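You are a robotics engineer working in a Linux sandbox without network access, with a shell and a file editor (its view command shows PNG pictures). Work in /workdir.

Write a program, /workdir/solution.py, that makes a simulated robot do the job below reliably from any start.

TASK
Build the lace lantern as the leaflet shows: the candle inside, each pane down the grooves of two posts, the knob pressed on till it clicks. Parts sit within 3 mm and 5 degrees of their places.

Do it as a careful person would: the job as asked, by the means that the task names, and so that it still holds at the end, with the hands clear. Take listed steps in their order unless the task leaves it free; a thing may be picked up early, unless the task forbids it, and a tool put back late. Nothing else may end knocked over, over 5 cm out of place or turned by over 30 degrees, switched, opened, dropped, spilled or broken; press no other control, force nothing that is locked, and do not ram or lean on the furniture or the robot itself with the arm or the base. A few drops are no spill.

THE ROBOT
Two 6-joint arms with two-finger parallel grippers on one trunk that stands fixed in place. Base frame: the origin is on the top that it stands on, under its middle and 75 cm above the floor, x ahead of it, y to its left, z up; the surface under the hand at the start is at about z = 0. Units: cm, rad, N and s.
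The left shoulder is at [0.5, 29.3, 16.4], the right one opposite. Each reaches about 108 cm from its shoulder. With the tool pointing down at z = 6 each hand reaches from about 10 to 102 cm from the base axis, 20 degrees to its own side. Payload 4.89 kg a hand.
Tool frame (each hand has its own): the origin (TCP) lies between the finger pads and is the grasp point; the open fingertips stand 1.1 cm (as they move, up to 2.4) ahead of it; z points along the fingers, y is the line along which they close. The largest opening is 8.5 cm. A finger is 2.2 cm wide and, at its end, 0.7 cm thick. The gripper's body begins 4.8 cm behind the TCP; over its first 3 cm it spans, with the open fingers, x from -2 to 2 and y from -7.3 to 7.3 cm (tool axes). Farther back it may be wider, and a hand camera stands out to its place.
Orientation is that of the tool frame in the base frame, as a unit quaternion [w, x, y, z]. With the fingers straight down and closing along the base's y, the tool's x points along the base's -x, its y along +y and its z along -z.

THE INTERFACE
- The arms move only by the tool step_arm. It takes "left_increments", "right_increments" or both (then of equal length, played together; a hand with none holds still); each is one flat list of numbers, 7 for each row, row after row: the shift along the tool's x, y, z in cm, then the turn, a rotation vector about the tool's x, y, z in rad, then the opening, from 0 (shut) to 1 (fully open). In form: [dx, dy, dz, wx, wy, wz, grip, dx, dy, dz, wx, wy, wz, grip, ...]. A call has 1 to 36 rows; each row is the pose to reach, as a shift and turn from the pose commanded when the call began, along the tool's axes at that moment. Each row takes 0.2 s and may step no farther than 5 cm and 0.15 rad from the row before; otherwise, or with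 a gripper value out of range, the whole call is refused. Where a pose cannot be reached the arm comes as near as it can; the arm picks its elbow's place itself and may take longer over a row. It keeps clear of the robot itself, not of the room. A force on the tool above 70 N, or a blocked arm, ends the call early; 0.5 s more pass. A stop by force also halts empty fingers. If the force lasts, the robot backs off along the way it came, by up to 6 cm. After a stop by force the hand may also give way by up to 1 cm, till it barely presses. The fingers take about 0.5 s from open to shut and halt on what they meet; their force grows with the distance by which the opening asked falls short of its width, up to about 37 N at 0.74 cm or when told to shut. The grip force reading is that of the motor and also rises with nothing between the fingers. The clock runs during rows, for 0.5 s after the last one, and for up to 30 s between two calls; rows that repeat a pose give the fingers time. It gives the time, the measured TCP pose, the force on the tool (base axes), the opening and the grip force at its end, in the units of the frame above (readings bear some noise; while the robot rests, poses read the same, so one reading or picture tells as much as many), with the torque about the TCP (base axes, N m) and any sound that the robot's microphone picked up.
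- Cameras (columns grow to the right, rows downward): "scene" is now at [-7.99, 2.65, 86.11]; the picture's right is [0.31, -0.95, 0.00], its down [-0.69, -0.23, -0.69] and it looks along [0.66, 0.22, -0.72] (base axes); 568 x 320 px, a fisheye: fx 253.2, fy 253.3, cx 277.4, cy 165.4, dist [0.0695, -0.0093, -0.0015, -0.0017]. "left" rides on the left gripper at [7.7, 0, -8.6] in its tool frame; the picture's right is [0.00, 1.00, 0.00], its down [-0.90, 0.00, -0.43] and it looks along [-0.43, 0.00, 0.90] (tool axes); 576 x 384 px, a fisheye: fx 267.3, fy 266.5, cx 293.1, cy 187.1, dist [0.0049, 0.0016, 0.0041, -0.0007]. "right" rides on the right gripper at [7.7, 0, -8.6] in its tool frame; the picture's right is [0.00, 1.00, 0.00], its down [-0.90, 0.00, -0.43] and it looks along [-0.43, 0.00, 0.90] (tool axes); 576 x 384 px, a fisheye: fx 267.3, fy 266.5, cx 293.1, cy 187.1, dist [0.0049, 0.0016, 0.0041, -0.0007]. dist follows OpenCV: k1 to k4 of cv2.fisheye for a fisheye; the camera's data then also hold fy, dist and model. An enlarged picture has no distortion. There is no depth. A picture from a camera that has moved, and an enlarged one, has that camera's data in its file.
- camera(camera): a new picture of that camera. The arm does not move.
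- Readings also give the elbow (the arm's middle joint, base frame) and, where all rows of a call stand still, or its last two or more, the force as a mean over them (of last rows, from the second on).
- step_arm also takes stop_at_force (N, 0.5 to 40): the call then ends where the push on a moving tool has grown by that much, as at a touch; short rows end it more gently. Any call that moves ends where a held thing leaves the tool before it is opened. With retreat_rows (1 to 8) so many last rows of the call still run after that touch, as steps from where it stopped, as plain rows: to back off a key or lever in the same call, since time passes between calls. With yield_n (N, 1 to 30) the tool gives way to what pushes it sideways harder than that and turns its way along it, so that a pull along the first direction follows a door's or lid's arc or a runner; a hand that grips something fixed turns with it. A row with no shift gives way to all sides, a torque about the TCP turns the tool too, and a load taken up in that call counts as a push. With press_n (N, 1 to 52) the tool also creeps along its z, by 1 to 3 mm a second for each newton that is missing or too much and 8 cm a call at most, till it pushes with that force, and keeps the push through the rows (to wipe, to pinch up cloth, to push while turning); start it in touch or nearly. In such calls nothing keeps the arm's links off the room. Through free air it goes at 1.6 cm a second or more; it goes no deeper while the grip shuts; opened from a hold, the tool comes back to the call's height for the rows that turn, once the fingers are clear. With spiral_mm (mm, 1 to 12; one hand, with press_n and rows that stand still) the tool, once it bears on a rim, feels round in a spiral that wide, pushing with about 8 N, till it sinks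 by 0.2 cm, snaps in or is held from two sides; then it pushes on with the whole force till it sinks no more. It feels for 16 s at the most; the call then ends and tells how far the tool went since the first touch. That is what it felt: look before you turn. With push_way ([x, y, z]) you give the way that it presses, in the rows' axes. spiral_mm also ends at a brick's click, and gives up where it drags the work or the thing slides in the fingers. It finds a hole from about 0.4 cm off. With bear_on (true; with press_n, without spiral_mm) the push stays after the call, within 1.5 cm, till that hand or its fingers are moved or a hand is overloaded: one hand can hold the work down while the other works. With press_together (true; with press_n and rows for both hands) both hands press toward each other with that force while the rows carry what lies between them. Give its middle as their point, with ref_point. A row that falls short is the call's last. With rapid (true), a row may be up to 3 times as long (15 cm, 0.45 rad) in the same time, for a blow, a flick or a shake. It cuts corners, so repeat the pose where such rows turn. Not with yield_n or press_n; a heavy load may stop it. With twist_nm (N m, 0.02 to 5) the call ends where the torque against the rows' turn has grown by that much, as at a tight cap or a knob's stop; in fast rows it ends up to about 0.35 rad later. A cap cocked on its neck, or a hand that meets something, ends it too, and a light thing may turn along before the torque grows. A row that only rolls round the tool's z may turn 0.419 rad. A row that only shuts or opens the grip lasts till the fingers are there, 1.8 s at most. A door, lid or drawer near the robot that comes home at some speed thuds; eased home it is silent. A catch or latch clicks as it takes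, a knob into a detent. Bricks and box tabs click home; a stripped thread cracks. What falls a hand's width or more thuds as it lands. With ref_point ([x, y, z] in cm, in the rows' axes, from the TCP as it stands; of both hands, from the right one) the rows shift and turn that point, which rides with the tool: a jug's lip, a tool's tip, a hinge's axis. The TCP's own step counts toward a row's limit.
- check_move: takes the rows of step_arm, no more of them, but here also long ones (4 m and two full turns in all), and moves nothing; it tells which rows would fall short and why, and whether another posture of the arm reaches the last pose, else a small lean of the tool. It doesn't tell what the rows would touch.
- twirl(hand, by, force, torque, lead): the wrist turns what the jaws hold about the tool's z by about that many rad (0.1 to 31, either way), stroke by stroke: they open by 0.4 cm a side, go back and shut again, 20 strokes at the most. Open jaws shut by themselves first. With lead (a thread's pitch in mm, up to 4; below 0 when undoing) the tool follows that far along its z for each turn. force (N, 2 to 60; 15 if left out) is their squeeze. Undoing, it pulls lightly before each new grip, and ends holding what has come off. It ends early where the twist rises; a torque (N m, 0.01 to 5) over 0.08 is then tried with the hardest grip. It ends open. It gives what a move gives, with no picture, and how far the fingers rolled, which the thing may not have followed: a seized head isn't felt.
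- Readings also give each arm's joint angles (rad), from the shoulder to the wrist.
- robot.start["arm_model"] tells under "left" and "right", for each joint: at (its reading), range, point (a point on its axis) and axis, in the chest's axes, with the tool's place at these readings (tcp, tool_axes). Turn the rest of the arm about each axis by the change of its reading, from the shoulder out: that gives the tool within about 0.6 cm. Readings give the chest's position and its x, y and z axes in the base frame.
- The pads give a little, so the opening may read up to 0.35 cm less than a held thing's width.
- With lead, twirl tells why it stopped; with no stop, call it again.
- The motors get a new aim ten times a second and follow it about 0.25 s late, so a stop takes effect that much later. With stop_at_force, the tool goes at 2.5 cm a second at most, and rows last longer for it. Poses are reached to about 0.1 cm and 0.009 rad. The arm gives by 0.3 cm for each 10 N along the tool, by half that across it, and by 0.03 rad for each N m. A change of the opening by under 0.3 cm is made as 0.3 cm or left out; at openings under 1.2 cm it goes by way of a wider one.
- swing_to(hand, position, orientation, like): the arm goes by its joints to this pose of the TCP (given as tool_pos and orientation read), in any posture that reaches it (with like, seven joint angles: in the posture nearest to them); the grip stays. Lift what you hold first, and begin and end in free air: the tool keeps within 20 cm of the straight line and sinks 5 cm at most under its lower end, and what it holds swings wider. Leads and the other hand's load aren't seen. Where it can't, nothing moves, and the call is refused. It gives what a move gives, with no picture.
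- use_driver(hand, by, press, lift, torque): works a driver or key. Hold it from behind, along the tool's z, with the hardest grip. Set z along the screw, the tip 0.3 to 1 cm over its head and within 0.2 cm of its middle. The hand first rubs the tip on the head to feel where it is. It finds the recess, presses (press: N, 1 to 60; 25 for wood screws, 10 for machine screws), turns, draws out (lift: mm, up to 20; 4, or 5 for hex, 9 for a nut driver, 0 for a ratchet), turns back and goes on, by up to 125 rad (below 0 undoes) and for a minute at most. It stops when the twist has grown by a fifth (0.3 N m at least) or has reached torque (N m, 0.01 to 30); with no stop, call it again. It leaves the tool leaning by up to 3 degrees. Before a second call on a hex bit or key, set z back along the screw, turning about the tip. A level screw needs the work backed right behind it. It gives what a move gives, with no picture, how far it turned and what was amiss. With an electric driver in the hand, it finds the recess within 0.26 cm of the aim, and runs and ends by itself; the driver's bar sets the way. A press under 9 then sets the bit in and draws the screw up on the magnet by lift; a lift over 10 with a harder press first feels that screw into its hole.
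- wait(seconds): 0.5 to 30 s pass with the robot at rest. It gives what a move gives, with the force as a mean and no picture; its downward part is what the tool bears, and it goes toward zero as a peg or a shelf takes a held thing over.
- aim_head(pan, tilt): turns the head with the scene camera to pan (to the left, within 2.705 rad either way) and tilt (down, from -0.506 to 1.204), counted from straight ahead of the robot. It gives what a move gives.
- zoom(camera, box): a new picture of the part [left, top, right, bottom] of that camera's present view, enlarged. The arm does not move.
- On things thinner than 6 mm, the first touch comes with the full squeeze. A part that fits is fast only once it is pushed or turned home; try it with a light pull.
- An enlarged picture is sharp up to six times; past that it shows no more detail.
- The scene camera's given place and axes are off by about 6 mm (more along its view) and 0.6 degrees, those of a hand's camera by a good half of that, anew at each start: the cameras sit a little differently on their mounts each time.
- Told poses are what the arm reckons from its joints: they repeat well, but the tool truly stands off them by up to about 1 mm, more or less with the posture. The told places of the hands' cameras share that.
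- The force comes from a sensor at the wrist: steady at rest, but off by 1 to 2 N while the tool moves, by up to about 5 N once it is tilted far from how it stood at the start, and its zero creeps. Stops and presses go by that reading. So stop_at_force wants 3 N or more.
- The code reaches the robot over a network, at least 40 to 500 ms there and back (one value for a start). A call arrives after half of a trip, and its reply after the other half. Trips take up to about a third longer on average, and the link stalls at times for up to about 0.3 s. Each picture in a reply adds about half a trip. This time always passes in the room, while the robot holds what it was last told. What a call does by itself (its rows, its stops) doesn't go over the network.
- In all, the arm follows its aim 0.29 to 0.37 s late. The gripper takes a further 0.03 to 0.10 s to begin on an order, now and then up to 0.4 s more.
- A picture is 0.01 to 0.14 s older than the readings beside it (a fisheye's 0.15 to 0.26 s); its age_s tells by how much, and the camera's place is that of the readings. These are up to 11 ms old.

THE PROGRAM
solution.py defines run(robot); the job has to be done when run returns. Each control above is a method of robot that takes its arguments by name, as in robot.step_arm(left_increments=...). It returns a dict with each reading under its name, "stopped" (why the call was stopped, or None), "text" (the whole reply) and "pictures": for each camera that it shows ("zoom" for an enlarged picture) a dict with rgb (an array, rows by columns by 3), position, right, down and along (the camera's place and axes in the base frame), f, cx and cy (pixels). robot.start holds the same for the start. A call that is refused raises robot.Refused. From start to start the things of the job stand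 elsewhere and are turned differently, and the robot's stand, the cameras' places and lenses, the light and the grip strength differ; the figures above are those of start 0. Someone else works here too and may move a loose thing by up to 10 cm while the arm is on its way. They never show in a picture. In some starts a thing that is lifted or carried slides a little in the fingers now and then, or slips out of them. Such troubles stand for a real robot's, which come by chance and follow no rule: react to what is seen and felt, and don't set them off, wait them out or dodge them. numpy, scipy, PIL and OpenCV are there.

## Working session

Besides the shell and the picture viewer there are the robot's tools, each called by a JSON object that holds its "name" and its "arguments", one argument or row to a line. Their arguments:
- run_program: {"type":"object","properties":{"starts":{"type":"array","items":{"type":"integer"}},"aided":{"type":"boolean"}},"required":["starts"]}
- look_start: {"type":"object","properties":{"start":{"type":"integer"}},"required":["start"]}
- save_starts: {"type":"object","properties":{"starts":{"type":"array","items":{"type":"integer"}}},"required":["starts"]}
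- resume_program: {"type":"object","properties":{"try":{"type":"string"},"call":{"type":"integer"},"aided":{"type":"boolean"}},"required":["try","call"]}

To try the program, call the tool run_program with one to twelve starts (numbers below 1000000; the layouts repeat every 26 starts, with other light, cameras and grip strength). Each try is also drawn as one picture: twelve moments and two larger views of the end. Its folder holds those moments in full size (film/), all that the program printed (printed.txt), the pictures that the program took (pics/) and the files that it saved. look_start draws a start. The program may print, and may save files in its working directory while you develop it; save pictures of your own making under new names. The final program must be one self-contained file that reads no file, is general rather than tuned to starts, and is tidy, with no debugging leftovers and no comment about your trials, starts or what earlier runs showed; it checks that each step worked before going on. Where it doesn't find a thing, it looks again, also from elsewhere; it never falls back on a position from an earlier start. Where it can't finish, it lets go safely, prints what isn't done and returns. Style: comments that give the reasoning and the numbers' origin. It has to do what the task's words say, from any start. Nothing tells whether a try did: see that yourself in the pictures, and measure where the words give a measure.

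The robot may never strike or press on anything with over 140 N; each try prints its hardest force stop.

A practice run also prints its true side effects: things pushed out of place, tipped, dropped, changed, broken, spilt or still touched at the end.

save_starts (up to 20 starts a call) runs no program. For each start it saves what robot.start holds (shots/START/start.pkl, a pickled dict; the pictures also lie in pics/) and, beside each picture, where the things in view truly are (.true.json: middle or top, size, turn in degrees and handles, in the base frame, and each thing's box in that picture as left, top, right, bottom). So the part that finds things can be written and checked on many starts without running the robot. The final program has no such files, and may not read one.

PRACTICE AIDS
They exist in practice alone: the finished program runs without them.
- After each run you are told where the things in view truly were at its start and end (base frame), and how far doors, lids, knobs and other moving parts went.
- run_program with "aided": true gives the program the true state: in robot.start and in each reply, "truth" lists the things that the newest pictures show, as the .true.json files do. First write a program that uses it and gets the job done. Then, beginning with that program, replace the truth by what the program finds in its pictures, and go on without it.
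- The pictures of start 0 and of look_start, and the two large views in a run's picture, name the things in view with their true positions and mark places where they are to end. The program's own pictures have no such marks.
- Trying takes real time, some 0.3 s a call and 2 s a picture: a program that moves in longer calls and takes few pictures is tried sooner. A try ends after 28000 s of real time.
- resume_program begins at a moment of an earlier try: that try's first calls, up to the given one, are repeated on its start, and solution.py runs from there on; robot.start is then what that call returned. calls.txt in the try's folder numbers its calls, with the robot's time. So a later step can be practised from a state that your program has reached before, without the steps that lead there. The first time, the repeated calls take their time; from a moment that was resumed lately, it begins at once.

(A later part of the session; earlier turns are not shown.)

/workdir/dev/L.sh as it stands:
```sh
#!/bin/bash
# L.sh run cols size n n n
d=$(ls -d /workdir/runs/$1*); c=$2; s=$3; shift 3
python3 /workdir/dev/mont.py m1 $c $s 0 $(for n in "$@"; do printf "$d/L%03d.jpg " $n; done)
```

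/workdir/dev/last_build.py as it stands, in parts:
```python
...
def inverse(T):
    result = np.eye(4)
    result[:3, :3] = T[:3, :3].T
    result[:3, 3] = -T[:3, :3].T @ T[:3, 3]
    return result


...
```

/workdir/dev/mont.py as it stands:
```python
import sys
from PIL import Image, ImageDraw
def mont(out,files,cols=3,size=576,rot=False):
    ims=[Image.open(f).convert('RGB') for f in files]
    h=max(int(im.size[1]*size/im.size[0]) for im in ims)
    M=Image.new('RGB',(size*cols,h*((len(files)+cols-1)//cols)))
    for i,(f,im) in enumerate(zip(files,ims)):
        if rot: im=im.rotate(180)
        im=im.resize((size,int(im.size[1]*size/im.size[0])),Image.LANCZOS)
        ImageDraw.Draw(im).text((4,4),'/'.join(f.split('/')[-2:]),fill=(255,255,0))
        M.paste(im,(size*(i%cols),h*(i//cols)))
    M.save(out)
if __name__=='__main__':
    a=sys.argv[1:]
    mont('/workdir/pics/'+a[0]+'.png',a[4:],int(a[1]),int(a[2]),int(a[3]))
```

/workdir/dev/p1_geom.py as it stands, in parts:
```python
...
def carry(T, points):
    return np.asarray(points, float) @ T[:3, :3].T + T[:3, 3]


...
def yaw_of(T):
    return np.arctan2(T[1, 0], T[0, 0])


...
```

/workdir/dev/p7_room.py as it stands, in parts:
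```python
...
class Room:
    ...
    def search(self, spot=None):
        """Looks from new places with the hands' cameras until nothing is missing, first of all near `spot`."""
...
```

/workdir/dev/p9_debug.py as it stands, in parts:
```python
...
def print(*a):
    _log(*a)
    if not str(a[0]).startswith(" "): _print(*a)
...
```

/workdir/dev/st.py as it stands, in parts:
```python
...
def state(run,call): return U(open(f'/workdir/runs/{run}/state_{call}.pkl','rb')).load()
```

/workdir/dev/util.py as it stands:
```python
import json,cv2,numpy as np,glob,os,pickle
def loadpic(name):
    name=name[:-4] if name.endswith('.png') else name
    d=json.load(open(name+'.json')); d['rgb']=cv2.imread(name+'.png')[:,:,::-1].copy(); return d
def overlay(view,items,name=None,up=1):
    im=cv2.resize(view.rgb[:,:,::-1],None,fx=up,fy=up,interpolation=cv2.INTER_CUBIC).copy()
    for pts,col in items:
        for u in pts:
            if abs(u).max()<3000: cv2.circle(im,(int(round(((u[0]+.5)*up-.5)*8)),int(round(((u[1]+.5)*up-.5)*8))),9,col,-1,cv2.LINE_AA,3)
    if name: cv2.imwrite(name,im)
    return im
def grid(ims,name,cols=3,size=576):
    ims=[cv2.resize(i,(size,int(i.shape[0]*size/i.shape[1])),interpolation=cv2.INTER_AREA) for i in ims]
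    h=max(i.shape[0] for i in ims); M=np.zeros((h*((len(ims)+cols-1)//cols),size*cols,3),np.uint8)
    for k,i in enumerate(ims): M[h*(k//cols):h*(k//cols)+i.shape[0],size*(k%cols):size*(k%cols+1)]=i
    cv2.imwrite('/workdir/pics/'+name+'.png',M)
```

```bash
cd /workdir/runs; grep -v "faces\|STATE\|confirm" 025_start25/log.txt | cut -c1-190 | awk '$1>255 && $1<500' | grep -v "basex\|locate#" | head -70; grep "rackx" 025_start25/log.txt | head -4 | cut -c1-190
```

```text
 258.9 c192 scan right missing ['pane rack']
 258.9 c194   anding#81 p79 pane rackx5 fit 0.16 col 0.07 d [ 3.29  3.46 -0.12] [  0.   0. 172.] -> [17.29 -12.04 -0.12 yaw 9.9 tilt 0.0]
 258.9 c195   anding#82 p80 pane rackx5 fit 0.14 col 0.20 d [ 2.81 -1.96 -0.05] [   0.    0. -109.] -> [20.85 -12.77 -0.05 yaw 138.1 tilt 0.0]
 258.9 c196   anding#83 p81 pane rackx5 fit 0.15 col 0.15 d [4.2  2.16 0.05] [   0.    0. -291.] -> [3.38 -11.00 0.05 yaw 148.4 tilt 0.0]
 258.9 c196 scan scene missing ['pane rack']
 258.9 c198   anding#84 p83 pane rackx5 fit 0.27 col 0.34 d [0.1  4.34 0.02] [   0.    0. -295.] -> [15.10 -10.66 0.02 yaw -16.9 tilt 0.0]
 264.5 c200 scan right missing ['pane rack']
 264.5 c202   anding#85 p85 pane rackx5 fit 0.15 col 0.76 d [-1.94  0.82 -0.05] [   0.    0. -278.] -> [15.42 -15.87 -0.05 yaw 162.8 tilt 0.0]
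 264.5 c203   anding#86 p86 pane rackx5 fit 0.14 col 0.14 d [ 3.36 -3.54 -0.04] [  0.   0. 323.] -> [21.41 -11.62 -0.04 yaw 156.0 tilt 0.0]
 268.6 c205 scan left missing ['pane rack']
 268.6 c207   anding#87 p88 pane rackx5 fit 0.17 col 0.75 d [1.71 0.12 0.  ] [  0.   0. 158.] -> [13.71 -13.29 0.00 yaw 50.3 tilt 0.0]
 268.6 c208   anding#88 p89 pane rackx5 fit 0.15 col 0.35 d [0.68 4.27 0.07] [  0.   0. 303.] -> [16.65 -17.19 0.07 yaw 31.1 tilt 0.0]
 268.6 c209   anding#89 p90 pane rackx5 fit 0.27 col 0.61 d [-4.18  3.81  0.06] [   0.    0. -183.] -> [12.35 -11.73 0.06 yaw 99.5 tilt 0.0]
 268.6 c209 scan scene missing ['pane rack']
 268.6 c211   anding#90 p92 pane rackx5 fit 0.29 col 0.54 d [-2.57  3.46  0.01] [  0.   0. 290.] -> [7.93 -12.09 0.01 yaw 51.0 tilt 0.0]
 275.5 c213 scan right missing ['pane rack']
 275.5 c215   anding#91 p94 pane rackx5 fit 0.69 col 0.57 d [ 0.68  2.15 -0.11] [  0.   0. 301.] -> [13.63 -14.21 -0.11 yaw 72.3 tilt 0.0]
 275.5 c215 Trying again: the pane rack isn't where it was.
 275.5 c215 fetch pane left [18.58 -19.35 11.09 yaw 72.0 tilt 1.5]
 290.3 c220   anding#92 p95 pane rackx5 fit 0.65 col 0.77 d [-0.4  -0.12 -0.06] [  0.   0. -11.] -> [13.62 -14.62 -0.06 yaw 71.6 tilt 0.0]
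 293.4 c223   stored#93 p96 panex1 fit 0.64 col 0.89 d [-0.08 -0.26  0.  ] [-37.   1.  -0.] -> [19.20 -19.53 0.63 yaw 72.0 tilt 2.8]
 301.2 c227 deliver pane left to base width 0.28 [28.54 -3.25 12.68 yaw 101.0 tilt 0.0]
 304.9 c230   e_held#94 p97 panex1 fit 0.73 col 0.78 d [ 0.01 -0.04  0.02] [ 2.  3. -0.] -> [28.45 -3.19 18.86 yaw 100.9 tilt 0.5]
 307.8 c232   e_held#96 p98 panex1 fit 0.73 col 0.78 d [-0.    0.02  0.01] [-0.  0. -1.] -> [28.49 -3.27 15.84 yaw 101.2 tilt 0.2]
 321.6 c236    touched pane proud 0.02 aside (0, 0) force [-0.7 -0.6  1.5]
 325.0 c239 fetch pane left [11.50 -13.70 11.08 yaw 72.1 tilt 0.6]
 328.0 c242   anding#100 p100 pane rackx4 fit 0.46 col 0.77 d [-0.82  0.03 -0.01] [  0.   0. -41.] -> [13.34 -15.39 -0.01 yaw 69.3 tilt 0.0]
 330.7 c245   stored#101 p101 panex1 fit 0.76 col 0.89 d [ 0.37 -0.04  0.03] [-4.  0.  0.] -> [11.57 -13.73 0.63 yaw 72.2 tilt 0.1]
 338.5 c249 deliver pane left to base width 0.28 [18.28 -5.25 12.68 yaw 101.1 tilt 0.0]
 341.8 c252   e_held#102 p102 panex1 fit 0.67 col 0.78 d [ 0.04 -0.02  0.  ] [0. 4. 1.] -> [18.26 -5.21 18.87 yaw 101.1 tilt 0.1]
 344.6 c254   e_held#104 p103 panex1 fit 0.70 col 0.78 d [-0.01 -0.    0.01] [ 1. -2. -1.] -> [18.26 -5.25 15.92 yaw 101.0 tilt 0.1]
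 358.5 c258    touched pane proud 0.01 aside (0, 0) force [-0.6 -1.   0.3]
 362.0 c261 fetch pane left [15.08 -15.91 11.09 yaw 72.0 tilt 3.0]
 364.8 c264   anding#108 p105 pane rackx3 fit 0.19 col 0.29 d [0.73 0.16 0.05] [ 0.  0. 19.] -> [13.44 -14.65 0.05 yaw 70.4 tilt 0.0]
 364.8 c265   anding#109 p106 pane rackx3 fit 0.66 col 0.94 d [-0.38 -0.12  0.01] [ 0.  0. 24.] -> [13.43 -15.05 0.01 yaw 71.7 tilt 0.0]
 364.8 c265 Trying again: the pane rack isn't where it was.
 364.8 c265 fetch pane right [7.64 -12.43 11.05 yaw -107.9 tilt 3.5]
 375.9 c270   anding#110 p107 pane rackx3 fit 0.58 col 0.59 d [-1.95 -0.12  0.24] [0. 0. 6.] -> [12.93 -16.94 0.24 yaw 72.1 tilt 0.0]
 378.5 c273   stored#111 p108 panex1 fit 0.62 col 0.89 d [ 0.02 -0.1   0.03] [-20.  -0.  -2.] -> [7.31 -12.21 0.67 yaw 72.0 tilt 2.6]
 386.4 c277 deliver pane right to base width 0.28 [24.39 -9.35 12.68 yaw -168.9 tilt 0.0]
 390.4 c280   e_held#112 p109 panex1 fit 0.75 col 0.88 d [ 0.02 -0.02  0.  ] [-0.  6.  2.] -> [24.37 -9.31 18.87 yaw 11.0 tilt 0.3]
 393.4 c282   e_held#114 p110 panex1 fit 0.74 col 0.88 d [-0.  0.  0.] [ 1. -1. -1.] -> [24.39 -9.32 15.87 yaw 11.1 tilt 0.3]
 407.2 c286    touched pane proud 0.04 aside (0, 0) force [-0.1 -0.5  1.1]
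 410.7 c289 fetch pane right [15.20 -19.15 11.15 yaw -107.9 tilt 0.3]
 414.2 c292   anding#118 p112 pane rackx2 fit 0.65 col 0.67 d [ 0.01 -0.02  0.01] [0. 0. 0.] -> [12.95 -16.94 0.01 yaw 72.1 tilt 0.0]
 416.6 c295   stored#119 p113 panex1 fit 0.49 col 0.78 d [ 0.11  0.25 -0.08] [41. -1.  1.] -> [14.21 -16.86 0.54 yaw 72.1 tilt 5.4]
 424.5 c299 deliver pane right to base width 0.28 [22.44 0.85 12.68 yaw -168.9 tilt 0.0]
 429.7 c302   e_held#120 p114 panex1 fit 0.50 col 0.89 d [0.84 0.   0.2 ] [  3. 186. -10.] -> [20.48 0.47 18.79 yaw 11.9 tilt 10.9]
 429.7 c302 Trying again: the pane has turned in the fingers.
 429.7 c302 deliver pane right to base width 0.28 [22.48 0.87 12.96 yaw 10.5 tilt 10.7]
 437.8 c307   e_held#121 p115 panex1 fit 0.42 col 0.78 d [-0.01  0.02  0.02] [-0.  0. -6.] -> [22.44 0.74 18.85 yaw -168.3 tilt 0.2]
 441.0 c309   e_held#123 p116 panex1 fit 0.44 col 0.89 d [-0.01 -0.01 -0.  ] [ 0. -0.  0.] -> [22.45 0.87 15.86 yaw -168.8 tilt 0.2]
 454.4 c313    touched pane proud 0.48 aside (0, 0) force [-3.1 -1.2  1.7]
 455.9 c314    pushed proud 0.47 force [-2.7 -1.1  2.2]
 462.4 c316   e_held#125 p117 panex1 fit 0.43 col 0.89 d [ 0.04 -0.01 -0.01] [ 0.  9. -2.] -> [22.58 0.87 15.91 yaw -168.7 tilt 0.5]
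 475.6 c320    touched pane proud 0.51 aside (0, 0) force [-3.2 -0.7  1.5]
 477.1 c321    pushed proud 0.48 force [-2.8 -1.1  1.7]
 483.6 c323   e_held#127 p118 panex1 fit 0.45 col 0.78 d [ 0.05 -0.   -0.04] [-1.  3.  3.] -> [22.59 0.92 15.96 yaw -168.8 tilt 0.4]
 497.1 c327    touched pane proud 0.49 aside (0.13, 0.13) force [-2.9 -0.4  1.6]
 498.6 c328    pushed proud 0.48 force [-2.2 -1.2  1.5]
   3.0 c13   anding#7 p12 pane rackx5 fit 0.16 col 0.61 d [1.13 4.96 0.01] [ 0.  0. 37.] -> [12.61 -18.68 0.01 yaw 160.3 tilt 0.0]
  11.9 c24   anding#15 p21 pane rackx5 fit 0.14 col 0.11 d [ 0.81  5.31 -0.02] [   0.    0. -168.] -> [8.77 -19.63 -0.02 yaw 148.5 tilt 0.0]
  11.9 c25   anding#16 p22 pane rackx5 fit 0.15 col 0.27 d [-0.82  4.87  0.04] [  0.   0. -57.] -> [16.45 -14.33 0.04 yaw 154.9 tilt 0.0]
  18.1 c31   anding#19 p26 pane rackx5 fit 0.16 col 0.61 d [ 2.69  2.83 -0.01] [  0.   0. 317.] -> [16.94 -11.61 -0.01 yaw 31.9 tilt 0.0]
```

```bash
cd /workdir/dev; ./L.sh 025_start25 4 320 91 100 108 110 118 119 120 121; grep -v "faces\|STATE" ../runs/025_start25/log.txt | cut -c1-190 | awk '$1>497 && $1<530'| head -20
```

```text
 497.1 c327    touched pane proud 0.49 aside (0.13, 0.13) force [-2.9 -0.4  1.6]
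 498.6 c328    pushed proud 0.48 force [-2.2 -1.2  1.5]
 505.1 c330   e_held#129 p119 panex1 fit 0.42 col 0.89 d [ 0.01  0.   -0.04] [-0. -7. -1.] -> [22.53 0.79 15.88 yaw -168.8 tilt 0.7]
 505.1 c330   low_up#130 p119 basex10 fit 0.67 col 0.45 d [0.01 0.01 0.  ] [ 0.  0. -0.] -> [23.50 -4.19 0.00 yaw 10.9 tilt 0.0]
 518.5 c334    touched pane proud 0.49 aside (-0.13, -0.13) force [-4.6 -1.4  1.8]
 520.1 c335    pushed proud 0.46 force [-3.7 -1.4  1.8]
 526.5 c337   e_held#131 p120 panex1 fit 0.40 col 0.89 d [-0.02  0.    0.01] [ 1.  1. -1.] -> [22.66 1.09 15.93 yaw -169.1 tilt 0.3]
 526.5 c337   low_up#132 p120 basex10 fit 0.64 col 0.49 d [-0.   -0.01  0.  ] [ 0.  0. -1.] -> [23.50 -4.19 0.00 yaw 10.9 tilt 0.0]
```

View /workdir/pics/m1.png

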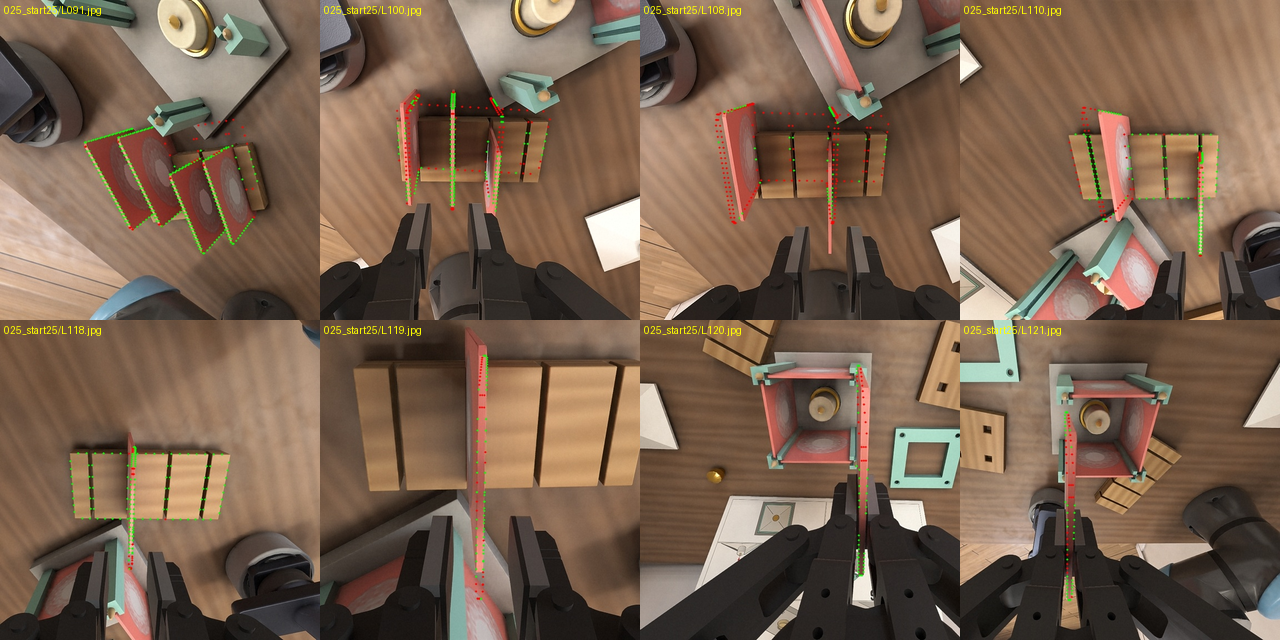

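```bash
cd /workdir/runs; python3 - <<'E'
import re,glob,collections,numpy as np
S=collections.defaultdict(list)
for f in glob.glob('02[345]_*/log.txt'):
    first=False
    for l in open(f):
        if ' deliver ' in l: first=True; kind=l.split()[3]
        m=re.search(r'low_up#\d+ p\d+ basex(\d+) fit ([\d.]+) col ([-\d.]+)',l)
        if m:
            S[(kind,'first' if first else 'hover')].append((float(m[2]),float(m[3]))); first=False
for k in sorted(S):
    a=np.array(S[k]); print(k,len(a),'fit',np.sort(a[:,0])[:5],np.median(a[:,0]),'col',np.percentile(a[:,1],[0,50]))
S=collections.defaultdict(list)
for f in glob.glob('02[345]_*/log.txt'):
    n=9
    for l in open(f):
        if ' fetch ' in l: n=0
        m=re.search(r'(anding|stored)#\d+ p\d+ ([a-z ]+)x(\d+) fit ([\d.]+) col ([-\d.]+)',l)
        if m and n<2:
            S[(m[2],n)].append(float(m[4])); n+=1
for k in sorted(S):
    a=np.array(S[k]); print(k,len(a),'fit',np.sort(a)[:8],np.median(a))
S=collections.defaultdict(list)
for f in glob.glob('02[345]_*/log.txt'):
    for l in open(f):
        m=re.search(r'e_held#\d+ p\d+ ([a-z ]+)x(\d+) fit ([\d.]+)',l)
        if m: S[m[1]].append(float(m[3]))
for k in sorted(S):
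    a=np.array(S[k]); print('held',k,len(a),'fit',np.sort(a)[:8],np.median(a))
E
```

```text
('candle', 'first') 21 fit [0.66 0.72 0.72 0.73 0.75] 0.77 col [0.71 0.78]
('candle', 'hover') 21 fit [0.66 0.67 0.7  0.71 0.71] 0.74 col [0.62 0.78]
('cup', 'first') 25 fit [0.28 0.33 0.38 0.38 0.72] 0.83 col [0.56 0.78]
('cup', 'hover') 31 fit [0.31 0.31 0.31 0.32 0.32] 0.75 col [0.6  0.75]
('frame', 'first') 18 fit [0.53 0.54 0.54 0.55 0.57] 0.57 col [0.07  0.405]
('frame', 'hover') 18 fit [0.51 0.53 0.54 0.54 0.55] 0.58 col [0.15 0.57]
('knob', 'first') 17 fit [0.47 0.48 0.5  0.51 0.54] 0.58 col [0.22 0.58]
('knob', 'hover') 17 fit [0.46 0.47 0.48 0.49 0.52] 0.57 col [0.14 0.57]
('pane', 'first') 86 fit [0.63 0.63 0.63 0.63 0.63] 0.68 col [0.47 0.72]
('pane', 'hover') 122 fit [0.6  0.6  0.6  0.61 0.61] 0.68 col [0.38 0.74]
('post', 'first') 84 fit [0.55 0.56 0.58 0.58 0.58] 0.67 col [0.6  0.82]
('post', 'hover') 87 fit [0.48 0.57 0.58 0.59 0.6 ] 0.68 col [0.65 0.85]
('roof', 'first') 18 fit [0.53 0.56 0.58 0.58 0.59] 0.635 col [-0.04  0.  ]
('roof', 'hover') 16 fit [0.21 0.34 0.43 0.43 0.44] 0.51 col [0.    0.045]
('candle', 0) 23 fit [0.7  0.71 0.72 0.72 0.72 0.73 0.73 0.73] 0.74
('candle', 1) 23 fit [0.   0.05 0.6  0.64 0.65 0.66 0.66 0.66] 0.69
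('cup', 0) 33 fit [0.19 0.2  0.21 0.21 0.24 0.27 0.29 0.29] 0.72
('cup', 1) 33 fit [0.08 0.28 0.28 0.29 0.29 0.31 0.32 0.36] 0.69
('frame', 0) 19 fit [0.77 0.77 0.78 0.78 0.78 0.79 0.79 0.79] 0.8
('frame', 1) 19 fit [0.73 0.74 0.75 0.75 0.76 0.77 0.77 0.77] 0.78
('knob', 0) 17 fit [0.47 0.49 0.49 0.51 0.52 0.52 0.53 0.53] 0.53
('knob', 1) 17 fit [0.46 0.48 0.49 0.49 0.5  0.5  0.51 0.51] 0.52
('pane', 1) 82 fit [0.2  0.48 0.49 0.59 0.6  0.61 0.62 0.62] 0.745
('pane rack', 0) 84 fit [0.19 0.26 0.46 0.46 0.5  0.51 0.58 0.58] 0.71
('pane rack', 1) 2 fit [0.48 0.66] 0.5700000000000001
('post', 1) 84 fit [0.65 0.65 0.65 0.66 0.66 0.66 0.66 0.67] 0.71
('post board', 0) 85 fit [0.13 0.58 0.58 0.58 0.6  0.6  0.61 0.63] 0.7
('post board', 1) 1 fit [0.69] 0.69
('roof', 0) 22 fit [0.12 0.74 0.74 0.76 0.77 0.77 0.77 0.77] 0.78
('roof', 1) 22 fit [0.05 0.26 0.7  0.71 0.74 0.74 0.74 0.74] 0.76
held candle 42 fit [0.42 0.48 0.48 0.49 0.49 0.49 0.5  0.5 ] 0.54
held cup 60 fit [0.54 0.57 0.58 0.58 0.59 0.59 0.6  0.61] 0.65
held frame 36 fit [0.57 0.59 0.6  0.61 0.62 0.63 0.64 0.64] 0.69
held knob 34 fit [0.48 0.49 0.51 0.51 0.51 0.51 0.51 0.52] 0.55
held pane 229 fit [0.25 0.28 0.29 0.29 0.3  0.3  0.3  0.32] 0.65
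held post 172 fit [0.29 0.33 0.35 0.36 0.37 0.42 0.44 0.47] 0.66
held roof 38 fit [0.67 0.68 0.68 0.68 0.69 0.7  0.7  0.7 ] 0.725
```

```bash
cd /workdir/dev; cat st.py lib.py ed.py | head -70; python3 - <<'E'
import glob,re,numpy as np
from st import *
for s in (15,25,29,31,33,34,35,36,37,38,40):
    f=sorted(glob.glob(f'/workdir/runs/025_start{s}/state_*.pkl'),key=lambda n:int(re.findall(r'(\d+)\.pkl',n)[0]))[0]
    job=state(f'025_start{s}',int(re.findall(r'(\d+)\.pkl',f)[0]))
    c=job.room.corner; loc=carry(inverse(c),np.array([p.T[:3,3] for p in job.room.pieces]))
    print(s,c[:2,3].round(1),np.degrees(yaw_of(c)).round(),'robot',carry(inverse(c),[(0,0,0),(6,42,0),(6,-42,0)])[:,:2].round(1).tolist(),'parts',loc[:,:2].min(0).round(),loc[:,:2].max(0).round(), carry(inverse(c),(-8.29,-51.15,0)).round(1))
E
```

```text
from lib import *
import pickle
class U(pickle.Unpickler):
    def persistent_load(self,p):
        if p[0]=='kind': return next(k for k in globals().values() if isinstance(k,Kind) and k.name==p[1])
        if p[0]=='step': return next(k for k in STEPS if k.kind.name==p[1])
        return None if p[0] in('robot','img') else globals()[p[1]]
def state(run,call): return U(open(f'/workdir/runs/{run}/state_{call}.pkl','rb')).load()
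import os
for _p in ('p1_geom','p2_view','p3_parts','p4_reach','p5_find','p6_arm','p7_room','p8_plan','p8_job'):
    if os.path.exists(f'/workdir/dev/{_p}.py'): exec(compile(open(f'/workdir/dev/{_p}.py').read(),_p,'exec'))
from truth import things,start
from util import *
import time
np.set_printoptions(precision=3,suppress=True,linewidth=170)
NAMES={'lantern base':BASE,'candle cup':CUP,'flameless candle':CANDLE,'corner post':POST,'lace pane':PANE,'top frame':FRAME,'lantern roof':ROOF,'roof knob':KNOB,'leaflet':LEAFLET,'pane rack':RACK,'post board':BOARD}
def true_pieces(T):
    P=[Piece(NAMES[t['name']],level(*t['centre'][:2],t['foot_top_z'][0],np.radians(t['yaw']))) for t in T if t['name'] in NAMES]
    for h,k in ((RACK,PANE),(BOARD,POST)):
        parts=[p for p in P if p.kind is k]
        if not any(p.kind is h for p in P): P.append(Piece(h,level(*np.mean([p.T[:2,3] for p in parts],0),0,yaw_of(parts[0].T))))
        H=[q for q in P if q.kind is h][0]
        for p in parts: p.holder=H; p.place=inverse(H.T)@p.T
    return P
def sub(f, a, b):
    f='/workdir/dev/'+f; s=open(f).read(); assert s.count(a)==1, (f,a,s.count(a)); open(f,'w').write(s.replace(a,b))
def cut(f, a, b, new):
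    """replace from marker a up to (not including) marker b"""
    f='/workdir/dev/'+f; s=open(f).read(); assert s.count(a)==1,(f,a,s.count(a)); i=s.index(a); j=s.index(b,i+1) if b else len(s); open(f,'w').write(s[:i]+new+s[j:])
15 [ 85.6 -57.7] 11.0 robot [[-73.0, 73.0], [-59.1, 113.1], [-75.1, 30.6]] parts [-64.  22.] [-13. 103.] [-90.9  24.4   0. ]
25 [ 76.2 -57.6] 10.0 robot [[-65.0, 70.0], [-51.8, 110.3], [-66.4, 27.6]] parts [-70.  29.] [-12. 104.] [-82.   21.1   0. ]
29 [ 77.4 -57.3] 11.0 robot [[-65.0, 71.0], [-51.1, 111.1], [-67.1, 28.6]] parts [-61.  18.] [-12.  94.] [-82.9  22.4   0. ]
31 [ 88.7 -68.3] 11.0 robot [[-74.0, 84.0], [-60.1, 124.1], [-76.1, 41.6]] parts [-62.  25.] [-15. 101.] [-91.9  35.4   0. ]
33 [ 85.8 -58.7] 11.0 robot [[-73.0, 74.0], [-59.1, 114.1], [-75.1, 31.6]] parts [-68.  23.] [-14.  99.] [-90.9  25.4   0. ]
34 [ 89.6 -68.1] 11.0 robot [[-75.0, 84.0], [-61.1, 124.1], [-77.1, 41.6]] parts [-61.  25.] [-16. 100.] [-92.9  35.4   0. ]
35 [ 87.3 -66.6] 11.0 robot [[-73.0, 82.0], [-59.1, 122.1], [-75.1, 39.6]] parts [-63.  31.] [-20. 110.] [-90.9  33.4   0. ]
36 [ 84.8 -58.9] 11.0 robot [[-72.0, 74.0], [-58.1, 114.1], [-74.1, 31.6]] parts [-58.  25.] [-14.  99.] [-89.9  25.4   0. ]
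37 [ 82.  -61.7] 10.0 robot [[-70.0, 75.0], [-56.8, 115.3], [-71.4, 32.6]] parts [-60.  33.] [-13. 107.] [-87.   26.1   0. ]
38 [ 85.9 -64.8] 11.0 robot [[-72.0, 80.0], [-58.1, 120.1], [-74.1, 37.6]] parts [-87.  28.] [-14. 103.] [-89.9  31.4   0. ]
40 [ 83.  -65.4] 11.0 robot [[-69.0, 80.0], [-55.1, 120.1], [-71.1, 37.6]] parts [-57.  26.] [-13. 103.] [-86.9  31.4   0. ]
```

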